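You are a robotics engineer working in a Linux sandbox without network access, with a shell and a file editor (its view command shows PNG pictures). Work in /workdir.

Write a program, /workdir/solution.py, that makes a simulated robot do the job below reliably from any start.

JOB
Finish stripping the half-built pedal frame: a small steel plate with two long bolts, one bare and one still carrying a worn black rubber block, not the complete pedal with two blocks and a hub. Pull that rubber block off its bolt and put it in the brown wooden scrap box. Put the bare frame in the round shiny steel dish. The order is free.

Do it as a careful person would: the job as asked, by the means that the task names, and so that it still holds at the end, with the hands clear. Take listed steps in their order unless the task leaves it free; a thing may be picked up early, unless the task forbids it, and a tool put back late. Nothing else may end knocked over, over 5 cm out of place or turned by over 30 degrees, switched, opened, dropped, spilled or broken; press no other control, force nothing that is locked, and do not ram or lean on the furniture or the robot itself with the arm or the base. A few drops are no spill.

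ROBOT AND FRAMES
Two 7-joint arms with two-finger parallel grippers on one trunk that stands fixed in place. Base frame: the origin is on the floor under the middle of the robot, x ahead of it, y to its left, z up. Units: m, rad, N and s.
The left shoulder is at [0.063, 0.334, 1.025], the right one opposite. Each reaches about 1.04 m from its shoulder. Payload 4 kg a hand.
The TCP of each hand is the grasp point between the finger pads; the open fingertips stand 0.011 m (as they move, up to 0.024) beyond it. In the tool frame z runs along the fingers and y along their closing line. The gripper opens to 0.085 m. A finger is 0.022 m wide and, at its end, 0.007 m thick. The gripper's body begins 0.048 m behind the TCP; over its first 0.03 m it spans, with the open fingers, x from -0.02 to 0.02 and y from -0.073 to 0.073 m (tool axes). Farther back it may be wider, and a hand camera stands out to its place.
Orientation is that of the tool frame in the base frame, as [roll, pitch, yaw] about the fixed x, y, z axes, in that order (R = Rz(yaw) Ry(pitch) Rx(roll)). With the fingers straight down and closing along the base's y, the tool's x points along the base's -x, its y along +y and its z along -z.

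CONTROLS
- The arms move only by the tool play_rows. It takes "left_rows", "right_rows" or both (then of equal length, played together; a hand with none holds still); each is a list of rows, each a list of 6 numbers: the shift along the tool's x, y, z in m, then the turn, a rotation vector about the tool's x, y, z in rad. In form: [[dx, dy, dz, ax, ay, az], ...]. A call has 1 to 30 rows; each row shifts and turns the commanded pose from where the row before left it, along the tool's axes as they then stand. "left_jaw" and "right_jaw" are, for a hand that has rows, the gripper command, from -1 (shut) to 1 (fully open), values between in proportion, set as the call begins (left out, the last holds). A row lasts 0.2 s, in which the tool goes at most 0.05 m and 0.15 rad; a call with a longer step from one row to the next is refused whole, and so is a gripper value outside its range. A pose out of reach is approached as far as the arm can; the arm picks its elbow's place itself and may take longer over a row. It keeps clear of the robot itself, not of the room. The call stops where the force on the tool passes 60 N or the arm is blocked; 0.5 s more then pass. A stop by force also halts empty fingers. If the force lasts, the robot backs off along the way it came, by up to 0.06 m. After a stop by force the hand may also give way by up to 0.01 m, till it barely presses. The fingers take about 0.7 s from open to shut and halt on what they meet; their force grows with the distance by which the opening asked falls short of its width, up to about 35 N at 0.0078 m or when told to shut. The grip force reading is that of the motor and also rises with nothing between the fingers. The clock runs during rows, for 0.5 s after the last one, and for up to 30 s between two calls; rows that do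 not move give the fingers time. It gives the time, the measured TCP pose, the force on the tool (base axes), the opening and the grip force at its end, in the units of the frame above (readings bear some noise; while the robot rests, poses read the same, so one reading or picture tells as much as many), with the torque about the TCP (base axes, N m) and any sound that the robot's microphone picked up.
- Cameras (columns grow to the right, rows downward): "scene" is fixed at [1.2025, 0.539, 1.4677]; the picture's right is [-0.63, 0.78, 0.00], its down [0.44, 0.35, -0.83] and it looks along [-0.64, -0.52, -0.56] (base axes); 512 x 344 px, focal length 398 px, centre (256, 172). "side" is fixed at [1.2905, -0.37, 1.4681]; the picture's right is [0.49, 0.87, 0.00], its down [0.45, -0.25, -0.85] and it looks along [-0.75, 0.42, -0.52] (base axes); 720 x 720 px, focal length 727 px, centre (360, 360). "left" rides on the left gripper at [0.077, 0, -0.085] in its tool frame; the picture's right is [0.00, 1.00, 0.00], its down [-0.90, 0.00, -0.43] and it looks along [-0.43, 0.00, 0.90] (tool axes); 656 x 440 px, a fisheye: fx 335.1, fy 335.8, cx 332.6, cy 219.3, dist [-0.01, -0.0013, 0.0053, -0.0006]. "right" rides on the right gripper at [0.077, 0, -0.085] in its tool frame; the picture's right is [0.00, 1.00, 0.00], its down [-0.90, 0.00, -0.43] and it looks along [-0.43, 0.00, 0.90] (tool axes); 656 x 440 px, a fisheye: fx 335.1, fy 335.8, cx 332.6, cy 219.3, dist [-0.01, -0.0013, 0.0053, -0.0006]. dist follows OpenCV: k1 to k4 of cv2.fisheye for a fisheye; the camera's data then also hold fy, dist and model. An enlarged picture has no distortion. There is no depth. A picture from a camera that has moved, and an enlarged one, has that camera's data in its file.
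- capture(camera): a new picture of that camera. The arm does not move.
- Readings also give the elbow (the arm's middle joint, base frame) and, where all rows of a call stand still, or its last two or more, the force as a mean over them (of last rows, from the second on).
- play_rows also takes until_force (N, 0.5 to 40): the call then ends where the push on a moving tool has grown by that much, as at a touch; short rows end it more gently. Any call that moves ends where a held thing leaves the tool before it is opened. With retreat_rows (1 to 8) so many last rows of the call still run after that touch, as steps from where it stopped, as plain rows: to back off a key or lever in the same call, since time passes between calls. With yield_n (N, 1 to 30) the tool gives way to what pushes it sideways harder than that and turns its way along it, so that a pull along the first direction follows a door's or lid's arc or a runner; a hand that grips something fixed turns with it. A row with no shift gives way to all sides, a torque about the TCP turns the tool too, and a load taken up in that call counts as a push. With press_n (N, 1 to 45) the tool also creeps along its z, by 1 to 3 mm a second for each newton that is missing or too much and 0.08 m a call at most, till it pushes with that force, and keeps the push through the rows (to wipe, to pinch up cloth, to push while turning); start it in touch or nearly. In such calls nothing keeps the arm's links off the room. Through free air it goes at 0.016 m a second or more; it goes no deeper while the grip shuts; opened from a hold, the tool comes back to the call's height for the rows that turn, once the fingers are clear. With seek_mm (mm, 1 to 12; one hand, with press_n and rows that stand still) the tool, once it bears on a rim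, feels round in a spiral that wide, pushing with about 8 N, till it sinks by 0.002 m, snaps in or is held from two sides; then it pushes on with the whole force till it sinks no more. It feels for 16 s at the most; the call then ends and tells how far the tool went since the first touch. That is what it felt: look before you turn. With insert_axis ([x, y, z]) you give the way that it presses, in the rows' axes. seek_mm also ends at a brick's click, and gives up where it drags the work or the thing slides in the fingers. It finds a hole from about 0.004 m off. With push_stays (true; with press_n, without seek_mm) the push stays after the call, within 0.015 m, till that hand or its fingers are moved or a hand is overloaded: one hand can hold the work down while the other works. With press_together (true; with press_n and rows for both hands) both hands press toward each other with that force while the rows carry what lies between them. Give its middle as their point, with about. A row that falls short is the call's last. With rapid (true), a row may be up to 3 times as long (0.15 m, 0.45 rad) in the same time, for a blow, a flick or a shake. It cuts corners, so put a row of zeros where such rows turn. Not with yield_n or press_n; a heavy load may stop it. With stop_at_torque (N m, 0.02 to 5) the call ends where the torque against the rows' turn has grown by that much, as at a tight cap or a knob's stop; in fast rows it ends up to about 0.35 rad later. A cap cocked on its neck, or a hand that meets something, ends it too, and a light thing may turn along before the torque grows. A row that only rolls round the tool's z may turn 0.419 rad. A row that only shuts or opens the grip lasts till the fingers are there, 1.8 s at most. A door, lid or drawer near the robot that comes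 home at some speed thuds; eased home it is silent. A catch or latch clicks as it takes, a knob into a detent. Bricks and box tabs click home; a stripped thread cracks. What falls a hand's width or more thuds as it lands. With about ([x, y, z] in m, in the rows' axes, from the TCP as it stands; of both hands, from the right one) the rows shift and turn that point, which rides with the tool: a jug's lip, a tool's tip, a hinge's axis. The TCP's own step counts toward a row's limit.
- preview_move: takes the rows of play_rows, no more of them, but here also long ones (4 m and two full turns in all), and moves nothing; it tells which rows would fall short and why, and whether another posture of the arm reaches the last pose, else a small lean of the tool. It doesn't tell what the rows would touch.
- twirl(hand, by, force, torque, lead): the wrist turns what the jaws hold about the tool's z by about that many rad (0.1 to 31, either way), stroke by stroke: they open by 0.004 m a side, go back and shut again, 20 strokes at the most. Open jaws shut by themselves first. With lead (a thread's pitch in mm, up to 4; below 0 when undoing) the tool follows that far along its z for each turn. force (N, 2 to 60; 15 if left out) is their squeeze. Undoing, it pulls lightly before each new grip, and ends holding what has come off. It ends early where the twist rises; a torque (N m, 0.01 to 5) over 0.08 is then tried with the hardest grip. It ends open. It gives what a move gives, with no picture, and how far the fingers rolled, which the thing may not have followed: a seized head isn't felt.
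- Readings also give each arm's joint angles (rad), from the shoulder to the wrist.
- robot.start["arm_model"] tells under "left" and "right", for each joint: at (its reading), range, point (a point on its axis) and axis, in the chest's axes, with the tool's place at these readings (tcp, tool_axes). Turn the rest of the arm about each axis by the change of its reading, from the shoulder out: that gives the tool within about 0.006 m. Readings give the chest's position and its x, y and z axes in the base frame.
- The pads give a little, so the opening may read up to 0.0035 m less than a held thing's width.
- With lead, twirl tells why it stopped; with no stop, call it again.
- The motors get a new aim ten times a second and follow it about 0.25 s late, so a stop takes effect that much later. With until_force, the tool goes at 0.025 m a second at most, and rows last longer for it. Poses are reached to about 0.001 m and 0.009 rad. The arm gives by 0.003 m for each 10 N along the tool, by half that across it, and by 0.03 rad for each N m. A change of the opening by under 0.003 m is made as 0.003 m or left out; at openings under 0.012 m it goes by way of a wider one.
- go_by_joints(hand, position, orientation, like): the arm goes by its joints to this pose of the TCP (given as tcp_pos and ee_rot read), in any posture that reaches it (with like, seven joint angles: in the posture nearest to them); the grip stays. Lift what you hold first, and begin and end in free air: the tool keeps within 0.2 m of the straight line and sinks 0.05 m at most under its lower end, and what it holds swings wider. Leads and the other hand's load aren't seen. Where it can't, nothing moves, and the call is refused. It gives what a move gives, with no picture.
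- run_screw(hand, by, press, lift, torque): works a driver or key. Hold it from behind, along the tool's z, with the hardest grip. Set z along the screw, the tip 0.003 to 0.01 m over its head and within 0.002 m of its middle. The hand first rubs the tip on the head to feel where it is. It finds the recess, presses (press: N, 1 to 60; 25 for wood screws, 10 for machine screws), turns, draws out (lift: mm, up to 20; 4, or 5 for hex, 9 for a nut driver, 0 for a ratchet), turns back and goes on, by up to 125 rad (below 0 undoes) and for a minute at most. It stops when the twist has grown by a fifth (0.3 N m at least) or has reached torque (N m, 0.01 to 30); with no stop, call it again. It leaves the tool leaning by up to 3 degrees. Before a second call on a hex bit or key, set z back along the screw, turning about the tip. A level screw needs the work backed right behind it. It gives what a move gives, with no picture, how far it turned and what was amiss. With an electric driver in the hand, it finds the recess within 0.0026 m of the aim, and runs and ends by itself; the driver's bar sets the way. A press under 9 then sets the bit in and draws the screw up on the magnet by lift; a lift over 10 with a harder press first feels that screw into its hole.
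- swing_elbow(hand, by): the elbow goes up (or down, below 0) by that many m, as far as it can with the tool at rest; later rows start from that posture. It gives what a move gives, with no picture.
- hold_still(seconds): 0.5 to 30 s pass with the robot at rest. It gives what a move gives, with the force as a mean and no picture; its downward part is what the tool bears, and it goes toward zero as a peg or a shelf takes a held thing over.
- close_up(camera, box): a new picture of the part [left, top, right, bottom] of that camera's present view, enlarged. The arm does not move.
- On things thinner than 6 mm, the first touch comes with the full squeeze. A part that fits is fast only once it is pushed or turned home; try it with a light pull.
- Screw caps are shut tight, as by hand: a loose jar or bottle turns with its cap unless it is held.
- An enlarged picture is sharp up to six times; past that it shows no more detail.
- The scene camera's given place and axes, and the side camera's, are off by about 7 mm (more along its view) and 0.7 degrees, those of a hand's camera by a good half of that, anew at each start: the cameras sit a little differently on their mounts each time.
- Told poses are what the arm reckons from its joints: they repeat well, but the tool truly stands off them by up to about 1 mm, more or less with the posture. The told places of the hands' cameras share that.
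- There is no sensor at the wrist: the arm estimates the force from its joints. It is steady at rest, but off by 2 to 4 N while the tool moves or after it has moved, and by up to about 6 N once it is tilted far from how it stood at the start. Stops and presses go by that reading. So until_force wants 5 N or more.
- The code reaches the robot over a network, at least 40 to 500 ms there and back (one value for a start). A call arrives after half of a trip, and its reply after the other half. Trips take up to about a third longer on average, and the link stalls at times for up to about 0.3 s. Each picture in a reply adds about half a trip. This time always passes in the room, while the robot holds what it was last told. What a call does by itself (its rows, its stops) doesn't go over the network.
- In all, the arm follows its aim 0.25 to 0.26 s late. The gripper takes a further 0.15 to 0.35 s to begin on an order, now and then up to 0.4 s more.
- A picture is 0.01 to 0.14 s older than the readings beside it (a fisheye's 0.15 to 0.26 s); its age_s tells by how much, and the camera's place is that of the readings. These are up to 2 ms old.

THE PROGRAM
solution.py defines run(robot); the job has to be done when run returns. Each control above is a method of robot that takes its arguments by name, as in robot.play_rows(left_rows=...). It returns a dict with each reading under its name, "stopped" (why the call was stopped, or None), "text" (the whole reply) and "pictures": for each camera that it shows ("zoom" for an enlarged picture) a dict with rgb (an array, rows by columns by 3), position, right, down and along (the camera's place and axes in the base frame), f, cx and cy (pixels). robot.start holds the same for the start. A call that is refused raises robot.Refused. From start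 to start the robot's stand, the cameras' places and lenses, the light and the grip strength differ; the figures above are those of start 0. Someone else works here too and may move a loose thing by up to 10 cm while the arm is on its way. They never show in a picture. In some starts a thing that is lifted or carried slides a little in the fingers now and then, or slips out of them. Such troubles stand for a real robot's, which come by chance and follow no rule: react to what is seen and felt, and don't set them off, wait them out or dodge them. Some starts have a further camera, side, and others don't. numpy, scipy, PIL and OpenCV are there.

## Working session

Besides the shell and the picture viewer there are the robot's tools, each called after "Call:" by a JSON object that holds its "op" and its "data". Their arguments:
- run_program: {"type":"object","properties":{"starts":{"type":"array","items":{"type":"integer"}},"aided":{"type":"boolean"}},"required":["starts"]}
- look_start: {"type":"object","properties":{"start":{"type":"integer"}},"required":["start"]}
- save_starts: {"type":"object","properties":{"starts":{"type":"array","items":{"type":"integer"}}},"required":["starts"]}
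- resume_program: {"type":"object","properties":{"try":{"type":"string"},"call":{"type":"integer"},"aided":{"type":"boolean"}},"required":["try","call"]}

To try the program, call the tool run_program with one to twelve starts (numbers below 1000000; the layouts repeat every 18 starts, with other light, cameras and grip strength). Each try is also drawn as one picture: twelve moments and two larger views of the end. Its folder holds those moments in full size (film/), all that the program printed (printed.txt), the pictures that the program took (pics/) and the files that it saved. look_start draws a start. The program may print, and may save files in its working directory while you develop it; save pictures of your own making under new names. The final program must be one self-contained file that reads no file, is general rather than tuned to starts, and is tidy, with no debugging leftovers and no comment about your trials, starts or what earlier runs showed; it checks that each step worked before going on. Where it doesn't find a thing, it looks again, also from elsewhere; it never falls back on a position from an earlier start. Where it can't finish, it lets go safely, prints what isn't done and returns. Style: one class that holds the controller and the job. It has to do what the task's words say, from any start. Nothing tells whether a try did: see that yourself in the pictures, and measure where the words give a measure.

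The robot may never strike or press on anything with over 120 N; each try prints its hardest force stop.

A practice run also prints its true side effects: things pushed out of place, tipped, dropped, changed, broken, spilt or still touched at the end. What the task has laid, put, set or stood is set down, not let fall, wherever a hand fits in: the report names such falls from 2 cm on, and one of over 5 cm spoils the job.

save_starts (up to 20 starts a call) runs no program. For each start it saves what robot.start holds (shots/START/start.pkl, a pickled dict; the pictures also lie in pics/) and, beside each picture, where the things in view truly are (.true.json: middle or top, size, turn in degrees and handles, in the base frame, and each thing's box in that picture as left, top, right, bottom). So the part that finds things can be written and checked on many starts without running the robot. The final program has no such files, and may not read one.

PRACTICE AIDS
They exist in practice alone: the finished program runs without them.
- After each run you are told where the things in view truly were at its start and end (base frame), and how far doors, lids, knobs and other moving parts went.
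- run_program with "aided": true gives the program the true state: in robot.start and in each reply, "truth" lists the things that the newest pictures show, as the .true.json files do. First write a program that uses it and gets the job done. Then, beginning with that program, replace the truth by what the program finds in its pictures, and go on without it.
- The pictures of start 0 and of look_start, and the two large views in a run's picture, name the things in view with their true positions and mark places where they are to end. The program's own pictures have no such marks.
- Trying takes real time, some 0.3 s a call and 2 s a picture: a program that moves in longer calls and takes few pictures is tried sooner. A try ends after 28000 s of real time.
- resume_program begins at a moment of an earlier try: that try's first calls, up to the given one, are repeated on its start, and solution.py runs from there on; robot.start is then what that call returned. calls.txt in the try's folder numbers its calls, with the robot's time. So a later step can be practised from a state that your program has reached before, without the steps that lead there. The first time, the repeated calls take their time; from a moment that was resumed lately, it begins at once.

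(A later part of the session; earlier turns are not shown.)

```bash
cd /workdir && ls && cat dev/build.sh && wc -l src/*.py && cat src/a_head.py
```

```text
__pycache__
dev
pics
runs
shots
show.py
solution.py
src
src_v1
start0
#!/bin/sh
cd /workdir; cat src/a_head.py src/b_see.py src/c_job.py "$@" > solution.py; python -m py_compile solution.py
  318 src/a_head.py
  469 src/b_see.py
  288 src/c_job.py
 1075 total
"""Strip the half-built pedal frame: rubber block into the scrap box, bare frame into the dish.

The right hand lifts the frame by its block and holds it out with the bolts level. The left hand
takes the plate, and the hands draw apart till the block is off. Then each hand lays its part down
by feel. Everything is found with the two hand cameras, by fitting the outlines of the things to
the edges in the pictures.
"""
from collections import Counter
from contextlib import contextmanager, suppress
from itertools import combinations, product
from types import SimpleNamespace

import cv2
import numpy as np
from scipy.ndimage import maximum_filter
from scipy.optimize import least_squares
from scipy.spatial.transform import Rotation

rad = np.radians
UP = np.array([0.0, 0.0, 1.0])
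SIDE = {"left": 1, "right": -1}
OTHER = {"left": "right", "right": "left"}

# The robot (m, rad). Places are those of the left side; the right side mirrors them.
FULL_OPENING, GRASP_OPENING, RELEASE_OPENING = 0.085, 0.042, 0.036
PAD_HALF = 0.011
SHOULDER = np.array([0.063, 0.334, 1.025])
UPPER_ARM, FOREARM, WRIST_BACK, WRIST_REACH = 0.42, 0.314, 0.31, 0.725
EASY_POSTURE = [0.3, 0.3, 0.0, 1.8, 0.0, 0.0, 0.0]
POSTURE_WEIGHTS = np.array([1, 1, 4, 0, 1, 1, 1]) * 0.001
CAMERA_PLACE, CLEAR_SIGHT = np.array([0.077, 0, -0.085]), np.array([-0.28, 0, 0.96])

# Poses of the left hand: x, y, height over the table (m), azimuth and pitch (degrees).
SURVEY_POSES = [(0.56, 0.17, 0.33, 0, 55), (0.62, 0.3, 0.3, -35, 45), (0.68, 0.3, 0.25, -80, 25)]
FIRST_POSE, PARK_POSE = (0.58, 0.25, 0.3, 0, 55), (0.52, 0.4, 0.3, -20, 50)
TURNING_HEIGHT, TRAVEL_HEIGHT, LIFT_HEIGHT, LOW_GRASP = 0.26, 0.19, 0.14, 0.02
VIEW_PITCH = rad(55)
WORKSPACE_MIDDLE, WORKSPACE_HALF = (0.73, 0.0), (0.27, 0.56)
MEETING_AREA = (0.62, -0.03), (0.685, 0.05)

# The things (m). The frame's x axis runs towards the block's bolt, its z axis along the bolts.
BOLT_OFFSET, BOLT_RADIUS, BOLT_TOP = 0.023, 0.0025, 0.094
PLATE_HEIGHT, PLATE_WIDTH = 0.003, 0.024
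BLOCK_DEPTH, BLOCK_WIDTH, BLOCK_LENGTH = 0.022, 0.025, 0.082
FRAME_MIDDLE, BLOCK_MIDDLE = np.array([0, 0, 0.041]), np.array([BOLT_OFFSET, 0, 0.045])
BOX_HALF, BOX_WALL, BOX_HEIGHT, BOX_FLOOR = np.array([0.13, 0.1]), 0.01, 0.1, 0.01
DISH_RADIUS, DISH_HEIGHT, DISH_FLOOR_RADIUS, DISH_FLOOR = 0.0745, 0.041, 0.063, 0.014

# The shapes in which each thing can turn up, and the score from which an outline counts as seen.
TOPPLED = ("pedal on its block", "pedal on its left", "pedal on its right")
LOOKS = {"pedal": ("upright pedal", *TOPPLED),
         "block": ("lying block", "upright block"),
         "frame": ("lying frame", "upright frame", "leaning frame")}
GOOD_FIT = {"box": 0.6, "dish": 0.6, "upright pedal": 0.66, **dict.fromkeys(TOPPLED, 0.55),
            "lying block": 0.6, "upright block": 0.6,
            "lying frame": 0.45, "upright frame": 0.48, "leaning frame": 0.48}
HOLD_FIT = 0.35

# How each shape is taken: the part gripped, the hand's azimuths to the shape and its pitches,
# the shape as which it is set down, and the change of pitch that this takes (degrees).
GRASPS = {
    "upright pedal": ("block", (-90, 90), (20, 30, 40), "upright pedal", 0),
    **dict.fromkeys(TOPPLED, ("block", (0,), (120, 110, 100), "upright pedal", -90)),
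    "lying block": ("block", (0, 180, 20, 200, -20, 160), (85, 70, 58, 48), "lying block", 0),
    "upright block": ("block", (0, 90, 180, 270), (20, 30, 40), "lying block", 80),
    "lying frame": ("plate faces", (0, 180), (85, 70, 58, 48), "lying frame", 0),
    "upright frame": ("plate edges", (0, 180), (42, 34), "upright frame", 0),
    "leaning frame": ("plate edges", (0, 180), (42, 34), "upright frame", 0),
}

# Openings between which the shut fingers have hold of each part.
GRIP_WIDTHS = {"block": (0.018, 0.031), "plate edges": (0.013, 0.028), "plate faces": (0.0008, 0.007)}

# Where each thing is set down: the floor's height, the height from which the hand comes down,
# the last stretch that it goes by feel (m), and its best azimuth to the right hand (degrees).
TARGETS = {"pedal": "bench", "block": "box", "frame": "dish"}
LANDINGS = {"bench": (0.0, 0.15, 0.06, 0), "box": (BOX_FLOOR, 0.165, 0.06, 90), "dish": (DISH_FLOOR, 0.12, 0.03, 0)}
BOX_SPOTS = (0.069, 0.03)  # places for the block, as distances from the middle of the box, the best first

MAX_SETBACKS = 10


class Setback(Exception):
    """A step did not work."""


def turn(vector):
    """Rotation matrix of a rotation vector."""
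    return Rotation.from_rotvec(vector).as_matrix()


def heading(angle):
    """Level unit vector with this azimuth."""
    return np.array([np.cos(angle), np.sin(angle), 0.0])


def wrap(angle):
    return (angle + np.pi) % (2 * np.pi) - np.pi


def aim(azimuth, pitch):
    """Tool axes that point along an azimuth, pitched down, with the camera on top."""
    z = np.cos(pitch) * heading(azimuth) - np.sin(pitch) * UP
    y = heading(azimuth - np.pi / 2)
    return np.column_stack([np.cross(y, z), y, z])


def azimuth_of(axes):
    return np.arctan2(axes[0, 1], -axes[1, 1])


def lattice(*ranges, count=2):
    """Evenly spaced points that fill a cuboid."""
    return np.array(list(product(*(np.linspace(*r, count) for r in ranges))))


def circle(radius, z, x=0.0, count=48):
    return np.array([radius * heading(a) + [x, 0, z] for a in np.arange(count) * 2 * np.pi / count])


def fingertip(opening):
    """How far the fingertips stand beyond the TCP."""
    return 0.024 - 0.013 * (max(opening, 0) / FULL_OPENING) ** 1.5


def between(start, end, share):
    """The pose that lies a share of the way from one pose (position, axes) to another."""
    swing = Rotation.from_matrix(start[1].T @ end[1]).as_rotvec()
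    return start[0] + share * (end[0] - start[0]), start[1] @ turn(share * swing)


def steps_between(start, end, shift, angle):
    """How many steps lead from one pose to another, none of which shifts or turns by more than given."""
    swing = Rotation.from_matrix(start[1].T @ end[1]).magnitude()
    return int(max(np.linalg.norm(end[0] - start[0]) / shift, swing / angle)) + 1


def hand_parts(opening):
    """The hand as convex clouds of points in the tool frame: six finger parts, palm, the rest."""
    tip, gap = fingertip(opening), opening / 2
    finger = [lattice((-PAD_HALF, PAD_HALF), (gap, gap + 0.008), (tip - 0.038, tip), count=3)]
    joints = [lattice((-0.012, 0.012), (gap, gap + 0.013), (tip - 0.02, tip - 0.018)),
              lattice((-0.016, 0.016), (gap, gap + 0.031), (tip - 0.058, tip - 0.045)),
              lattice((-0.02, 0.02), (0.01, 0.068), (-0.092, -0.073))]
    finger += [np.linspace(a, b, 4).reshape(-1, 3) for a, b in zip(joints, joints[1:])]
    body = [((-0.02, 0.02), (-0.04, 0.04), (-0.085, -0.052)),
            ((-0.038, 0.038), (-0.04, 0.04), (-0.2, -0.085)),
            ((-0.054, -0.037), (-0.016, 0.016), (-0.124, -0.087)),
            ((0.038, 0.099), (-0.015, 0.015), (-0.12, -0.086)),
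            ((0.035, 0.078), (-0.045, 0.045), (-0.169, -0.142)),
            ((-0.045, 0.045), (-0.045, 0.045), (-0.35, -0.2))]
    return [p * [1, s, 1] for p in finger for s in (1, -1)] + [lattice(*b, count=5) for b in body]


def make_shape(wires=(), solids=(), rubber=(), middle=(0, 0, 0), anchor=(0, 0, 0), tilt=(0, 0, 0),
               spacing=0.004, period=2 * np.pi):
    """A thing's model as it rests, tilted about z, y and x (degrees), with its origin below its middle.

    Wires are closed edges, solids are convex, and rubber is a solid that looks dark. The anchor
    is the point by which the thing is taken; the period is the turn after which it looks the same.
    """
    attitude = Rotation.from_euler("zyx", tilt, degrees=True).as_matrix()
    parts = [p @ attitude.T for p in (*wires, *solids, *rubber)]
    shift = np.r_[(attitude @ middle)[:2], min(np.vstack(parts)[:, 2].min(), 0)]
    parts = [p - shift for p in parts]
    cloud = [np.linspace(p, np.roll(p, 1 if i < len(wires) else 8, axis=0), 2 + 120 // len(p))
             for i, p in enumerate(parts)]
    return SimpleNamespace(wires=parts[:len(wires)], solids=parts[len(wires):],
                           dark=[0] * len(solids) + [1] * len(rubber), spacing=spacing, period=period,
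                           middle=attitude @ middle - shift, anchor=attitude @ anchor - shift,
                           cloud=np.vstack([c.reshape(-1, 3) for c in cloud]))


def make_shapes():
    """Models of all that the job handles. The pedal is the frame with the block still on it."""
    edge = [(0, 12), (4.5, 11.1), (9, 8), (24, 8), (28, 6.9), (30.9, 4), (32, 0)]
    quarter = np.array([[x / 1000, y / 1000, PLATE_HEIGHT] for x, y in edge])
    half = np.vstack([quarter[:-1], quarter[:0:-1] * [1, -1, 1]])
    plate = [np.vstack([half, half * [-1, -1, 1]]), circle(0.0085, PLATE_HEIGHT, count=16)]
    bolts = [np.vstack([circle(BOLT_RADIUS, z, x, 8) for z in (0, BOLT_TOP)])
             for x in (-BOLT_OFFSET, BOLT_OFFSET)]
    section = np.array([[x * s, y * t, 0] for x, y in ((0.5, 0.33), (0.33, 0.5))
                        for s in (1, -1) for t in (1, -1)]) * [BLOCK_DEPTH, BLOCK_WIDTH, 0]
    block = np.vstack([section * scale + s * (BLOCK_LENGTH / 2 - inset) * UP
                       for scale, inset in ((0.75, 0), (1, 0.008)) for s in (1, -1)])
    frame = {"wires": plate, "solids": bolts, "middle": FRAME_MIDDLE}
    pedal = {**frame, "rubber": [block + BLOCK_MIDDLE], "anchor": BLOCK_MIDDLE + 0.01 * UP}
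    corners = np.array([[1, 1], [-1, 1], [-1, -1], [1, -1]])
    box = [np.c_[corners * (BOX_HALF - inset), [BOX_HEIGHT] * 4] for inset in (0, BOX_WALL)]
    dish = [circle(DISH_RADIUS, DISH_HEIGHT), circle(DISH_FLOOR_RADIUS, DISH_FLOOR)]
    return {
        "box": make_shape(box, spacing=0.02, period=np.pi),
        "dish": make_shape(dish, spacing=0.008, period=0),
        "upright pedal": make_shape(**pedal),
        **{name: make_shape(**pedal, tilt=(roll, 90, 0)) for name, roll in zip(TOPPLED, (0, 90, -90))},
        "lying block": make_shape(rubber=[block], tilt=(0, 90, 0), period=np.pi),
        "upright block": make_shape(rubber=[block], anchor=0.01 * UP, period=np.pi / 2),
        "lying frame": make_shape(**frame, anchor=PLATE_HEIGHT * UP, tilt=(0, 0, 96)),
        "upright frame": make_shape(**frame, anchor=0.014 * UP, period=np.pi),
        "leaning frame": make_shape(**frame, anchor=0.014 * UP, tilt=(0, 0, 15)),
    }


def project(view, points):
    """Pixel positions of points in a fisheye picture."""
    local = (np.asarray(points, np.float32) - np.float32(view.origin)) @ np.float32(view.axes)
    radius = np.hypot(local[..., 0], local[..., 1]) + 1e-9
    angle = np.minimum(np.arctan2(radius, local[..., 2]), 1.6)
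    square = angle * angle
    k1, k2, k3, k4 = view.distortion
    scale = angle * (1 + square * (k1 + square * (k2 + square * (k3 + square * k4)))) / radius
    return local[..., :2] * scale[..., None] * view.focus + view.centre


def sample(image, pixels):
    """Values of an image at an array (rows, columns, 2) of pixel positions; zero outside it."""
    return cv2.remap(image, np.float32(pixels), None, cv2.INTER_LINEAR)


def blur(image, sigma):
    return cv2.GaussianBlur(image, (0, 0), sigma)


def mount(view, error):
    """Place a view's camera: its told pose plus the mounting error (a shift and a turn)."""
    view.origin = view.told_origin + view.told_axes @ error[:3]
    view.axes = view.told_axes @ turn(error[3:])


def top_view(view, height, step):
    """A level plane ahead of the robot as a view shows it: texture, where it is valid, points."""
    x, y = np.meshgrid(np.arange(0.4, 1.15, step), np.arange(-0.65, 0.65, step))
    points = np.float32(np.dstack([x, y, np.full_like(x, height)]))
    pixels = project(view, points)
    texture = sample(blur(view.log_rgb.mean(axis=2), step / 0.003), pixels)
    texture = blur(texture, 1) - blur(texture, 6)
    texture /= np.sqrt(blur(texture ** 2, 8) + 1e-4)
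    near = np.linalg.norm(points - view.origin, axis=2) < 2 * (view.origin[2] - height)
    valid = cv2.erode(np.uint8(near & (sample(view.clear, pixels) > 0.99)), np.ones((9, 9), np.uint8))
    return SimpleNamespace(view=view, texture=texture, valid=valid, points=points)


def shared_spots(first, second):
    """Spots that two top views both show: for each view, the rays to them in its camera's axes."""
    a, b = (np.uint8(np.clip(128 + 45 * top.texture, 0, 255)) for top in (first, second))
    here = cv2.goodFeaturesToTrack(a, 250, 0.01, 14, mask=first.valid & second.valid, blockSize=15)
    if here is None:
        return None
    there = cv2.calcOpticalFlowPyrLK(a, b, here, None, winSize=(25, 25), maxLevel=2)[0]
    likeness = [cv2.matchTemplate(cv2.getRectSubPix(a, (25, 25), p), cv2.getRectSubPix(b, (25, 25), q),
                                  cv2.TM_CCOEFF_NORMED)[0, 0] for p, q in zip(here[:, 0], there[:, 0])]
    good = (np.array(likeness) > 0.7) & (sample(second.valid, there)[:, 0] > 0)
    if not good.any():
        return None
    return [(top.view, (sample(top.points, spots[good])[:, 0] - top.view.origin) @ top.view.axes)
            for top, spots in ((first, here), (second, there))]


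def edge_map(view, sigma):
    """Per pixel, scaled by the local contrast: the edge's direction (doubled) and its slope."""
    if sigma not in view.edges:
        smooth = blur(view.log_rgb, 1.0)
        gx, gy = (cv2.Sobel(smooth, -1, *order, scale=1 / 8) for order in ((1, 0), (0, 1)))
        spread = np.sqrt(max(sigma ** 2 - 1, 0.1))
        xx, xy, yy = (blur(a.mean(axis=2), spread) for a in (gx * gx, gx * gy, gy * gy))
        energy = 0.5 * (xx + yy + blur(xx + yy, 2.5 * sigma)) + 0.012 ** 2
        slopes = [blur(g.mean(axis=2), spread) / np.sqrt(energy) for g in (gx, gy)]
        view.edges[sigma] = np.dstack([(xx - yy) / energy, 2 * xy / energy, *slopes]) * view.clear[..., None]
    return view.edges[sigma]


def outline(shape, yaw, place, view, thinning=1):
    """Points along the outline that a shape shows in a view, with weights for the edge map."""
    axes = turn(yaw * UP)
    ahead = (place - view.origin) / np.linalg.norm(place - view.origin)
    across = np.cross(view.axes[:, 1], ahead)
    plane = np.column_stack([across, np.cross(ahead, across)])

    def flatten(points):
        return (points - view.origin) @ plane / ((points - view.origin) @ ahead)[:, None]

    solids = [solid @ axes.T + place for solid in shape.solids]
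    hulls = [s[cv2.convexHull(np.float32(flatten(s)), returnPoints=False)[:, 0]] for s in solids]
    loops = hulls + [wire @ axes.T + place for wire in shape.wires]
    sides = np.vstack([np.roll(loop, -1, axis=0) - loop for loop in loops])
    lengths = np.linalg.norm(sides, axis=1) + 1e-9
    ends = np.cumsum(lengths)
    marks = np.arange(shape.spacing / 2, ends[-1], shape.spacing * thinning)
    index = np.searchsorted(ends, marks)
    along = sides[index] / lengths[index, None]
    points = np.vstack(loops)[index] + sides[index] - along * (ends[index] - marks)[:, None]
    owners = np.repeat(np.arange(len(loops)), [len(loop) for loop in loops])[index]
    shown = np.ones(len(points), bool)
    for number, hull in enumerate(map(flatten, hulls)):
        side, offset = np.roll(hull, -1, axis=0) - hull, flatten(points)[:, None] - hull
        covered = (side[:, 0] * offset[..., 1] > side[:, 1] * offset[..., 0]).all(axis=1)
        shown &= ~covered | (owners == number)
    tangent = project(view, points + 0.002 * along) - project(view, points)
    normal = np.arctan2(-tangent[:, 0], tangent[:, 1])
    signed = 0.5 * np.array(shape.dark + [0] * len(shape.wires))[owners]
    weights = np.column_stack([np.cos(2 * normal) * (1 - signed), np.sin(2 * normal) * (1 - signed),
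                               np.cos(normal) * signed, np.sin(normal) * signed])
    return np.float32(points[shown]), np.float32(weights[shown])


def match(shape, yaw, place, views, shifts=((0, 0, 0),), sigma=1.0, thinning=1, share=0.65):
    """How well a shape's outline lies on the edges in the views, for each shift of its place.

    The score drops where less than the given share of the outline is in sight.
    """
    total, seen, count = 0.0, 0.0, 0
    for view in views:
        points, weights = outline(shape, yaw, place, view, thinning)
        pixels = project(view, points + np.float32(shifts)[:, None])
        total += sample(edge_map(view, sigma), pixels).reshape(len(shifts), -1) @ weights.ravel()
        seen += sample(view.clear, pixels).sum(axis=1)
        count += len(points)
    return total / np.maximum(seen, share * count)
```

```bash
cd /workdir && cat src/b_see.py
```

```text
class PedalJob:
    """Controls the robot and does the job."""

    def __init__(self, robot):
        self.robot = robot
        self.readings = dict(robot.start)
        self.shapes = make_shapes()
        self.camera_error = {hand: np.zeros(6) for hand in SIDE}
        self.table = None
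        self.bench = None
        self.first_views = []
        self.things = {}
        self.held = {}
        self.failures = Counter()
        self.to_do = {"pedal": "the rubber block is still on its bolt",
                      "block": "the rubber block is not in the scrap box",
                      "frame": "the bare frame is not in the dish"}

    # ------------------------------------------------------------------ readings

    def call(self, control, **arguments):
        reply = getattr(self.robot, control)(**arguments)
        self.readings.update(reply)
        return reply

    def position(self, hand):
        return np.array(self.readings[f"{hand}_tcp_pos"])

    def axes(self, hand):
        return Rotation.from_euler("xyz", self.readings[f"{hand}_ee_rot"]).as_matrix()

    def pose(self, hand):
        return self.position(hand), self.axes(hand)

    def opening(self, hand):
        return self.readings[f"{hand}_gripper_width"]

    # ------------------------------------------------------------------ moving

    def act(self, control, **arguments):
        """Make a move and check the grips after it. Tells whether a touch that was asked for ended it."""
        stopped = self.call(control, **arguments)["stopped"]
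        if stopped and self.held:
            self.call("hold_still", seconds=0.5)
        for hand in list(self.held):
            if not self.holds(hand):
                raise Setback(f"the {hand} hand lost the {self.note_let_go(hand).key}")
        if stopped and "until_force" not in arguments:
            raise Setback(stopped)
        return bool(stopped)

    @contextmanager
    def counting_failures(self, name):
        """Count a setback against a name, so that the next try can go another way."""
        self.failures[name] += 1
        yield
        self.failures[name] -= 1

    def move(self, hand, position, axes=None, step=0.035, **guard):
        """Go straight to a pose. Tells whether a touch ended the move before that."""
        start = self.pose(hand)
        end = position, start[1] if axes is None else axes
        count = steps_between(start, end, step, 0.12)
        poses = [between(start, end, i / count) for i in range(count + 1)]
        rows = [[*((p1 - p0) @ a0).tolist(), *Rotation.from_matrix(a0.T @ a1).as_rotvec().tolist()]
                for (p0, a0), (p1, a1) in zip(poses, poses[1:])]
        return any(self.act("play_rows", **{f"{hand}_rows": rows[first:first + 30]}, **guard)
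                   for first in range(0, count, 30))

    def reached(self, hand, position, axes):
        return steps_between(self.pose(hand), (position, axes), 0.006, 0.05) == 1

    def go(self, hand, position, axes, step=0.035, **guard):
        """Go straight to a pose through free air, and make sure of getting there."""
        if self.move(hand, position, axes, step, **guard) or not self.reached(hand, position, axes):
            raise Setback(f"the {hand} hand did not get to where it was sent")

    def shift(self, hand, by, step=0.01):
        self.move(hand, self.position(hand) + by, step=step)

    def rise(self, hand, height):
        """Go up, if need be, till the TCP is that high over the table."""
        missing = self.table + height - self.position(hand)[2]
        if missing > 0.003:
            self.shift(hand, missing * UP, step=0.02)

    def back_off(self, hand):
        """Draw the fingers back from between the things that they stand at."""
        self.shift(hand, -0.07 * self.axes(hand)[:, 2], step=0.012)

    def raise_elbow(self, hand):
        """Swing a sunken elbow back to the top of its circle, which keeps the arm off the table."""
        span = self.position(hand) - WRIST_BACK * self.axes(hand)[:, 2] - SHOULDER * [1, SIDE[hand], 1]
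        length = np.linalg.norm(span)
        along = min((UPPER_ARM ** 2 - FOREARM ** 2 + length ** 2) / (2 * length), UPPER_ARM)
        top = SHOULDER[2] + (along * span[2] + np.sqrt(UPPER_ARM ** 2 - along ** 2) * np.hypot(*span[:2])) / length
        sag = float(top - self.readings[f"{hand}_elbow"][2])
        if sag > 0.04:
            with suppress(self.robot.Refused):
                self.act("swing_elbow", hand=hand, by=sag)

    def glide(self, hand, position, axes):
        """Go towards a far pose in short legs, with the elbow kept up."""
        start, end = self.pose(hand), (position, axes)
        legs = steps_between(start, end, 0.2, 0.6)
        for leg in range(legs):
            self.move(hand, *between(start, end, (leg + 1) / legs))
            self.raise_elbow(hand)

    def posture(self, hand, position, axes):
        """Joint angles that give a pose with the elbow up and leave every joint some room, or None."""
        start = self.robot.start
        arm = {name: np.array(values) for name, values in start["arm_model"][hand].items()}
        chest = np.array(start["chest axes"])
        position, axes = chest @ (position - start["chest position"]), chest @ axes

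        def misses(angles):
            tcp, tool = arm["tcp"], arm["tool_axes"].T
            for point, swing in zip(arm["point"][::-1], turn(arm["axis"] * (angles - arm["at"])[:, None])[::-1]):
                tcp, tool = point + swing @ (tcp - point), swing @ tool
            return np.r_[tcp - position, 0.2 * (tool - axes).ravel(), POSTURE_WEIGHTS * (angles - EASY_POSTURE)]

        fits = [least_squares(misses, np.r_[EASY_POSTURE[:4], wrist], bounds=(arm["range"] + [0.15, -0.15]).T,
                              max_nfev=40) for wrist in product((-1.5, 1.5), (-1, 1), (-1.5, 1.5))]
        best = min(fits, key=lambda fit: fit.cost)
        return best.x.tolist() if np.linalg.norm(best.fun[:12]) < 0.002 else None

    def turn_hand(self, hand, goal, axes):
        """Go by the joints to high over a goal, in a posture from which the hand can go on to it."""
        self.rise(hand, TURNING_HEIGHT)
        with suppress(self.robot.Refused):
            self.act("go_by_joints", hand=hand, like=self.posture(hand, goal, axes) or EASY_POSTURE,
                     position=np.maximum(goal, [-np.inf, -np.inf, self.table + TURNING_HEIGHT]).tolist(),
                     orientation=Rotation.from_matrix(axes).as_euler("xyz").tolist())

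    def travel(self, hand, position, axes, height=TRAVEL_HEIGHT):
        """Go to a pose by way of a height that is clear of the things; failing that, in a fresh posture."""
        above = np.r_[position[:2], max(position[2], self.table + height)]
        for attempt in range(2):
            if self.reached(hand, position, axes):
                return
            self.rise(hand, height)
            if attempt:
                self.turn_hand(hand, position, axes)
            self.glide(hand, above, axes)
            if self.reached(hand, above, axes) and not self.reached(hand, position, axes):
                self.move(hand, position, axes)
        if not self.reached(hand, position, axes):
            raise Setback(f"the {hand} hand did not get to where it was sent")

    def listed_pose(self, hand, pose):
        """The position and the axes that one of the listed poses means for a hand."""
        x, y, height, azimuth, pitch = pose
        return np.array([x, y * SIDE[hand], self.table + height]), aim(rad(azimuth) * SIDE[hand], rad(pitch))

    def take_pose(self, hand, pose):
        self.travel(hand, *self.listed_pose(hand, pose))

    def touch_down(self, hand, depth):
        """Lower the hand till it meets something at the same height twice, then ease off."""
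        goal, last = self.position(hand) - depth * UP, np.inf
        for _ in range(8):
            if not self.move(hand, goal, step=0.0012, until_force=6):
                break
            height = self.position(hand)[2]
            if abs(height - last) < 0.0015:
                self.shift(hand, 0.001 * UP)
                return
            last = height
            self.shift(hand, 0.004 * UP)
        raise Setback(f"the {hand} hand felt nothing firm below it")

    def fits(self, hand, position, axes, opening=GRASP_OPENING, spare=(), margin=0.012):
        """Whether a pose is in reach and keeps the hand clear of the known things, but those spared."""
        wrist = position - WRIST_BACK * axes[:, 2]
        points = np.vstack(hand_parts(opening)) @ axes.T + position
        if np.linalg.norm(wrist - SHOULDER * [1, SIDE[hand], 1]) > WRIST_REACH \
                or axes[:, 2] @ heading(-SIDE[hand] * rad(37)) < -0.15 or points[:, 2].min() < self.table - 0.003:
            return False
        points = points[points[:, 2] < self.table + BOX_HEIGHT + margin]
        for key, thing in self.things.items():
            gaps = points[:, None] - (self.shapes[thing.name].cloud @ turn(thing.yaw * UP).T + thing.place)
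            if key not in spare and ((np.hypot(gaps[..., 0], gaps[..., 1]) < margin) & (gaps[..., 2] < margin)).any():
                return False
        return True

    # ------------------------------------------------------------------ gripping

    def set_opening(self, hand, opening):
        self.call("play_rows", **{f"{hand}_rows": [[0] * 6], f"{hand}_jaw": 2 * opening / FULL_OPENING - 1})

    def grip(self, hand, middle, axes, **notes):
        """Shut the fingers on a thing with this middle and these axes, and make sure that they hold it.

        The notes give its key, the part gripped, and the shape and the hand's pitch with which it rests.
        """
        before, (position, tool) = self.opening(hand), self.pose(hand)
        self.set_opening(hand, 0)
        self.held[hand] = SimpleNamespace(middle=(middle - position) @ tool, axes=tool.T @ axes, **notes)
        if not self.holds(hand):
            del self.held[hand]
            self.set_opening(hand, before)
            raise Setback(f"the {hand} hand missed the {notes['part']}")

    def holds(self, hand):
        narrowest, widest = GRIP_WIDTHS[self.held[hand].part]
        return narrowest < self.opening(hand) < widest

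    def held_pose(self, hand):
        """The middle and the axes of what a hand holds."""
        position, tool = self.pose(hand)
        return position + tool @ self.held[hand].middle, tool @ self.held[hand].axes

    def note_let_go(self, hand):
        """Note that a hand's load now lies somewhere below it; gives the grip that it had."""
        place = np.r_[self.held_pose(hand)[0][:2], self.table]
        grip = self.held.pop(hand)
        self.things[grip.key] = SimpleNamespace(name=grip.rest, place=place, yaw=0.0)
        return grip

    def release(self, hand):
        self.note_let_go(hand)
        self.set_opening(hand, self.opening(hand) + 0.012)
        self.back_off(hand)

    # ------------------------------------------------------------------ seeing

    def make_view(self, hand, picture):
        """A hand camera's picture with its geometry and a mask of what the hands leave clear.

        The other hand is left unmasked while it holds the pedal, which is then in front of it.
        """
        view = SimpleNamespace(
            hand=hand, edges={}, log_rgb=np.log(np.float32(picture["rgb"]) + 15),
            told_origin=np.array(picture["position"]),
            told_axes=np.column_stack([picture[k] for k in ("right", "down", "along")]),
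            focus=np.float32([picture["f"], picture["fy"]]),
            centre=np.float32([picture["cx"], picture["cy"]]), distortion=[float(k) for k in picture["dist"]])
        mount(view, self.camera_error[hand])
        rows, columns = np.indices(view.log_rgb.shape[:2])
        hidden = np.uint8(np.hypot(columns - view.centre[0], rows - view.centre[1]) > 1.02 * view.focus[0])
        offering = OTHER[hand] in self.held and self.held[OTHER[hand]].key == "pedal"
        for owner in (hand,) if offering else SIDE:
            for part in hand_parts(self.opening(owner))[:7 if owner == hand else None]:
                cloud = part @ self.axes(owner).T + self.position(owner)
                cloud = cloud[(cloud - view.origin) @ view.axes[:, 2] > 0.01]
                if len(cloud):
                    cv2.fillConvexPoly(hidden, cv2.convexHull(np.int32(project(view, cloud))), 1)
        margin = 9 if self.camera_error[hand].any() else 27
        view.clear = np.float32(1 - cv2.dilate(hidden, np.ones((margin, margin), np.uint8)))
        return view

    def look(self, hand):
        return self.make_view(hand, self.call("capture", camera=hand)["pictures"][hand])

    def survey(self):
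        """Views of the whole workspace, taken by the hands that are empty."""
        views = []
        for hand in SIDE:
            if hand not in self.held:
                for pose in SURVEY_POSES:
                    self.take_pose(hand, pose)
                    views.append(self.look(hand))
                self.take_pose(hand, PARK_POSE)
        return views

    def find_table(self, views):
        """Take the height of the level plane on which the views agree best as the table's."""
        def agreement(height):
            tops = [top_view(view, height, 0.005) for view in views]
            return sum((a.texture * b.texture * a.valid * b.valid).sum() for a, b in combinations(tops, 2))

        self.table = max(np.arange(0.55, min(view.origin[2] for view in views) - 0.2, 0.006), key=agreement)

    def calibrate(self, views):
        """Fit the cameras' mounting errors and the table's height to spots seen in two views."""
        tops = [top_view(view, self.table, 0.0015) for view in views]
        pairs = [pair for pair in (shared_spots(a, b) for a, b in combinations(tops, 2)) if pair]

        def misses(guess):
            for view in views:
                mount(view, guess[:6] if view.hand == "left" else guess[6:12])
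            gaps = [guess[:12] / np.tile([0.004] * 3 + [0.007] * 3, 2)]
            for pair in pairs:
                hits = []
                for view, rays in pair:
                    rays = rays @ view.axes.T
                    hits.append(view.origin + rays * ((guess[12] - view.origin[2]) / rays[:, 2:]))
                gaps.append((hits[0] - hits[1])[:, :2].ravel() / 0.001)
            return np.concatenate(gaps)

        guess = np.r_[self.camera_error["left"], self.camera_error["right"], self.table]
        for tolerance in (3, 0.7):
            guess = least_squares(misses, guess, loss="cauchy", f_scale=tolerance, x_scale=0.003).x
        if (np.abs(misses(guess)) < 1).sum() < 300:
            raise Setback("the pictures do not agree on where the table is")
        self.camera_error, self.table = {"left": guess[:6], "right": guess[6:12]}, guess[12]

    def refine(self, name, place, yaw, views, reach=0.006, share=0.65):
        """The best pose of a shape near a guess, as a thing with its score and the views used."""
        shape = self.shapes[name]
        size = np.abs(shape.cloud[:, :2]).max()
        steps = np.c_[lattice((-1, 1), (-1, 1), count=7), np.zeros(49)]
        for sigma in (2.0, 2.0, 1.0, 1.0, 1.0):
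            yaws = yaw + np.linspace(-1, 1, 5) * reach / size if shape.period else [yaw]
            scores = np.array([match(shape, a, place, views, steps * reach, sigma, share=share) for a in yaws])
            i, j = np.unravel_index(scores.argmax(), scores.shape)
            yaw, place, reach = yaws[i], place + steps[j] * reach, reach * 0.55
        return SimpleNamespace(name=name, place=place, yaw=wrap(yaw), score=scores.max(), views=views)

    def search(self, name, middle, half, views, count=4, earlier=()):
        """The best few poses of a shape in a level rectangle, the best first.

        With earlier views, it goes for what fits better now than it did in them.
        """
        shape = self.shapes[name]
        yaws = np.arange(0, shape.period or 1e-3, rad(5 if name == "box" else 15))
        step = np.clip(min(np.linalg.norm(view.origin - middle) for view in views) / 70, 0.002, 0.005)
        tiles = np.ceil(np.array(half) / 0.07).astype(int)
        size = np.array(half) / tiles
        x, y = np.meshgrid(*(np.arange(-s, s, step) for s in size))
        shifts = np.column_stack([x.ravel(), y.ravel(), np.zeros(x.size)])

        def score_map(place, pictures):
            return np.array([match(shape, a, place, pictures, shifts, 2.0, 2).reshape(x.shape) for a in yaws])

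        rough = []
        for tile in np.ndindex(*tiles):
            place = middle + np.r_[size * (2 * np.array(tile) + 1 - tiles), 0]
            scores = score_map(place, views) - (np.maximum(score_map(place, earlier), 0) if earlier else 0)
            for a, i, j in np.argwhere(scores == maximum_filter(scores, size=(3, 5, 5))):
                rough.append((scores[a, i, j], place + [x[i, j], y[i, j], 0], yaws[a]))
        rough = sorted(rough, key=lambda pose: -pose[0])[:count]
        return sorted((self.refine(name, *pose[1:], views) for pose in rough), key=lambda thing: -thing.score)

    def search_workspace(self, name, views, count=4, earlier=()):
        return self.search(name, np.r_[WORKSPACE_MIDDLE, self.table], WORKSPACE_HALF, views, count, earlier)

    def earlier_views(self, name):
        """Views from before a shape can have been there; the upright pedal is there from the first."""
        return [] if name == "upright pedal" else self.first_views

    def gain(self, thing):
        """How much better an outline fits now than it did before its thing can have been there."""
        earlier = self.earlier_views(thing.name)
        return thing.score - (match(self.shapes[thing.name], thing.yaw, thing.place, earlier)[0] if earlier else 0)

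    def may_be_ours(self, thing):
        """Whether a fit is clear of the box and the dish, and is not to something that lay there all along."""
        points = self.shapes[thing.name].cloud @ turn(thing.yaw * UP).T + thing.place
        from_dish = np.linalg.norm((points - self.things["dish"].place)[:, :2], axis=1).min()
        return not self.in_box(points, 0.004).any() and from_dish > DISH_FLOOR_RADIUS \
            and self.gain(thing) > 0.3 * thing.score

    def is_good(self, thing):
        """Whether a fit is good enough to act on; on an upright pedal the block must fit by itself, too."""
        if thing.name == "upright pedal":
            foot = thing.place + turn(thing.yaw * UP) @ BLOCK_MIDDLE - BLOCK_LENGTH / 2 * UP
            if match(self.shapes["upright block"], thing.yaw, foot, thing.views)[0] < 0.5:
                return False
        return thing.score > GOOD_FIT[thing.name]

    def in_box(self, points, inset=BOX_WALL):
        """Whether points lie within the outline of the box, by default over its floor."""
        box = self.things["box"]
        return (np.abs((points - box.place) @ turn(box.yaw * UP))[..., :2] < BOX_HALF - inset).all(axis=-1)

    def find_container(self, name, views=None):
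        """Find the box or the dish anywhere in the workspace, in these views or else in new ones."""
        for _ in range(2):
            thing = self.search_workspace(name, views or self.survey(), 3)[0]
            if thing.score > GOOD_FIT[name]:
                self.things[name] = thing
                return
            views = None
        raise Setback(f"the {name} was not found")

    def container_stands(self, hand, name):
        """Look whether the box or the dish is still in its place; if it is not, find it again."""
        known, views = self.things[name], [self.look(hand)]
        thing = self.refine(name, known.place, known.yaw, views, share=0.35)
        if thing.score < GOOD_FIT[name]:
            thing = self.search(name, known.place, (0.13, 0.13), views)[0]
        if thing.score < GOOD_FIT[name]:
            self.find_container(name, views + self.survey())
        else:
            self.things[name] = thing
        return np.linalg.norm(self.things[name].place - known.place) < 0.008

    def close_views(self, hand, place):
        """Two views of a place from near by and from different sides, by that hand if it can."""
        views = []
        for viewer, inward in product((hand, OTHER[hand]), (20, 65, -20, 100)):
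            axes = aim(-SIDE[viewer] * rad(inward), rad(42))
            position = place + 0.04 * UP - axes @ (CAMERA_PLACE + 0.25 * CLEAR_SIGHT)
            if len(views) < 2 and viewer not in self.held and self.fits(viewer, position, axes):
                if OTHER[viewer] not in self.held:
                    self.take_pose(OTHER[viewer], PARK_POSE)
                self.travel(viewer, position, axes)
                views.append(self.look(viewer))
        return views

    def inspect(self, hand, key, place):
        """Look closely at a place for the pedal, the block or the frame; gives the thing or None."""
        views = self.close_views(hand, place)
        for half in (0.045, 0.13) if views else ():
            fits = [self.search(name, place, (half, half), views)[0] for name in LOOKS[key]]
            fits = [thing for thing in fits if self.is_good(thing) and self.may_be_ours(thing)]
            if fits:
                return max(fits, key=lambda thing: thing.score)
        return None

    def find_anywhere(self, hand, key):
        """Survey the workspace for the pedal, the block or the frame, and inspect the likeliest places."""
        views = self.survey()
        fits = [thing for name in LOOKS[key]
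                for thing in self.search_workspace(name, views, 6, self.earlier_views(name))
                if thing.score > 0.5 * GOOD_FIT[name] and self.may_be_ours(thing)]
        tried = []
        for thing in sorted(fits, key=self.gain, reverse=True):
            if len(tried) < 3 and all(np.linalg.norm(thing.place - place) > 0.05 for place in tried):
                tried.append(thing.place)
                found = self.inspect(hand, key, thing.place)
                if found:
                    return found
        return None

    def locate(self, key):
        """Find the pedal, the block or the frame: where it was last known, else anywhere."""
        hand, known = "left" if key == "frame" else "right", self.things.get(key)
        thing = self.inspect(hand, key, known.place) if known else None
        if not thing:
            self.things.pop(key, None)
            thing = self.find_anywhere(hand, key)
        if thing:
            self.things[key] = thing
        return thing

    def frame_is_in_dish(self):
        """Look into the dish from two sides for the bare frame."""
        dish = self.things["dish"]
        views = self.close_views("left", dish.place)
        dish = self.search("dish", dish.place, (0.13, 0.13), views)[0]
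        if dish.score > GOOD_FIT["dish"]:
            self.things["dish"] = dish
        fits = [self.search(name, self.things["dish"].place + DISH_FLOOR * UP, (0.02, 0.02), views)[0]
                for name in LOOKS["frame"]]
        return any(thing.score > 0.9 * GOOD_FIT[thing.name] for thing in fits)

    def look_at_hold(self):
        """See from the left hand how the pedal has slid and turned between the right hand's pads."""
        view, grip, (middle, axes) = self.look("left"), self.held["right"], self.held_pose("right")
        steps = np.c_[np.zeros(41 ** 2), lattice((-0.5, 0.5), (-1, 1), count=41)]
        tilt, slide = 0.0, np.zeros(3)
        for reach, swing, sigma in ((0.06, rad(32), 2.0), (0.005, rad(4), 1.0)):
            fits = []
            for angle in tilt + np.linspace(-swing, swing, 17):
                tilted, slides = axes @ turn([angle, 0, 0]), slide + reach * steps
                local = SimpleNamespace(**{**vars(view), "origin": (view.origin - middle) @ tilted + FRAME_MIDDLE,
                                           "axes": tilted.T @ view.axes})
                scores = match(self.shapes["upright pedal"], 0, np.zeros(3), [local], slides, sigma)
                scores -= np.linalg.norm(slides * [0, 3, 1], axis=1) + 0.15 * abs(angle)
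                fits.append((scores.max(), angle, slides[scores.argmax()]))
            score, tilt, slide = max(fits, key=lambda fit: fit[0])
        if score > HOLD_FIT:
            grip.axes = grip.axes @ turn([tilt, 0, 0])
            grip.middle = grip.middle + grip.axes @ slide
```

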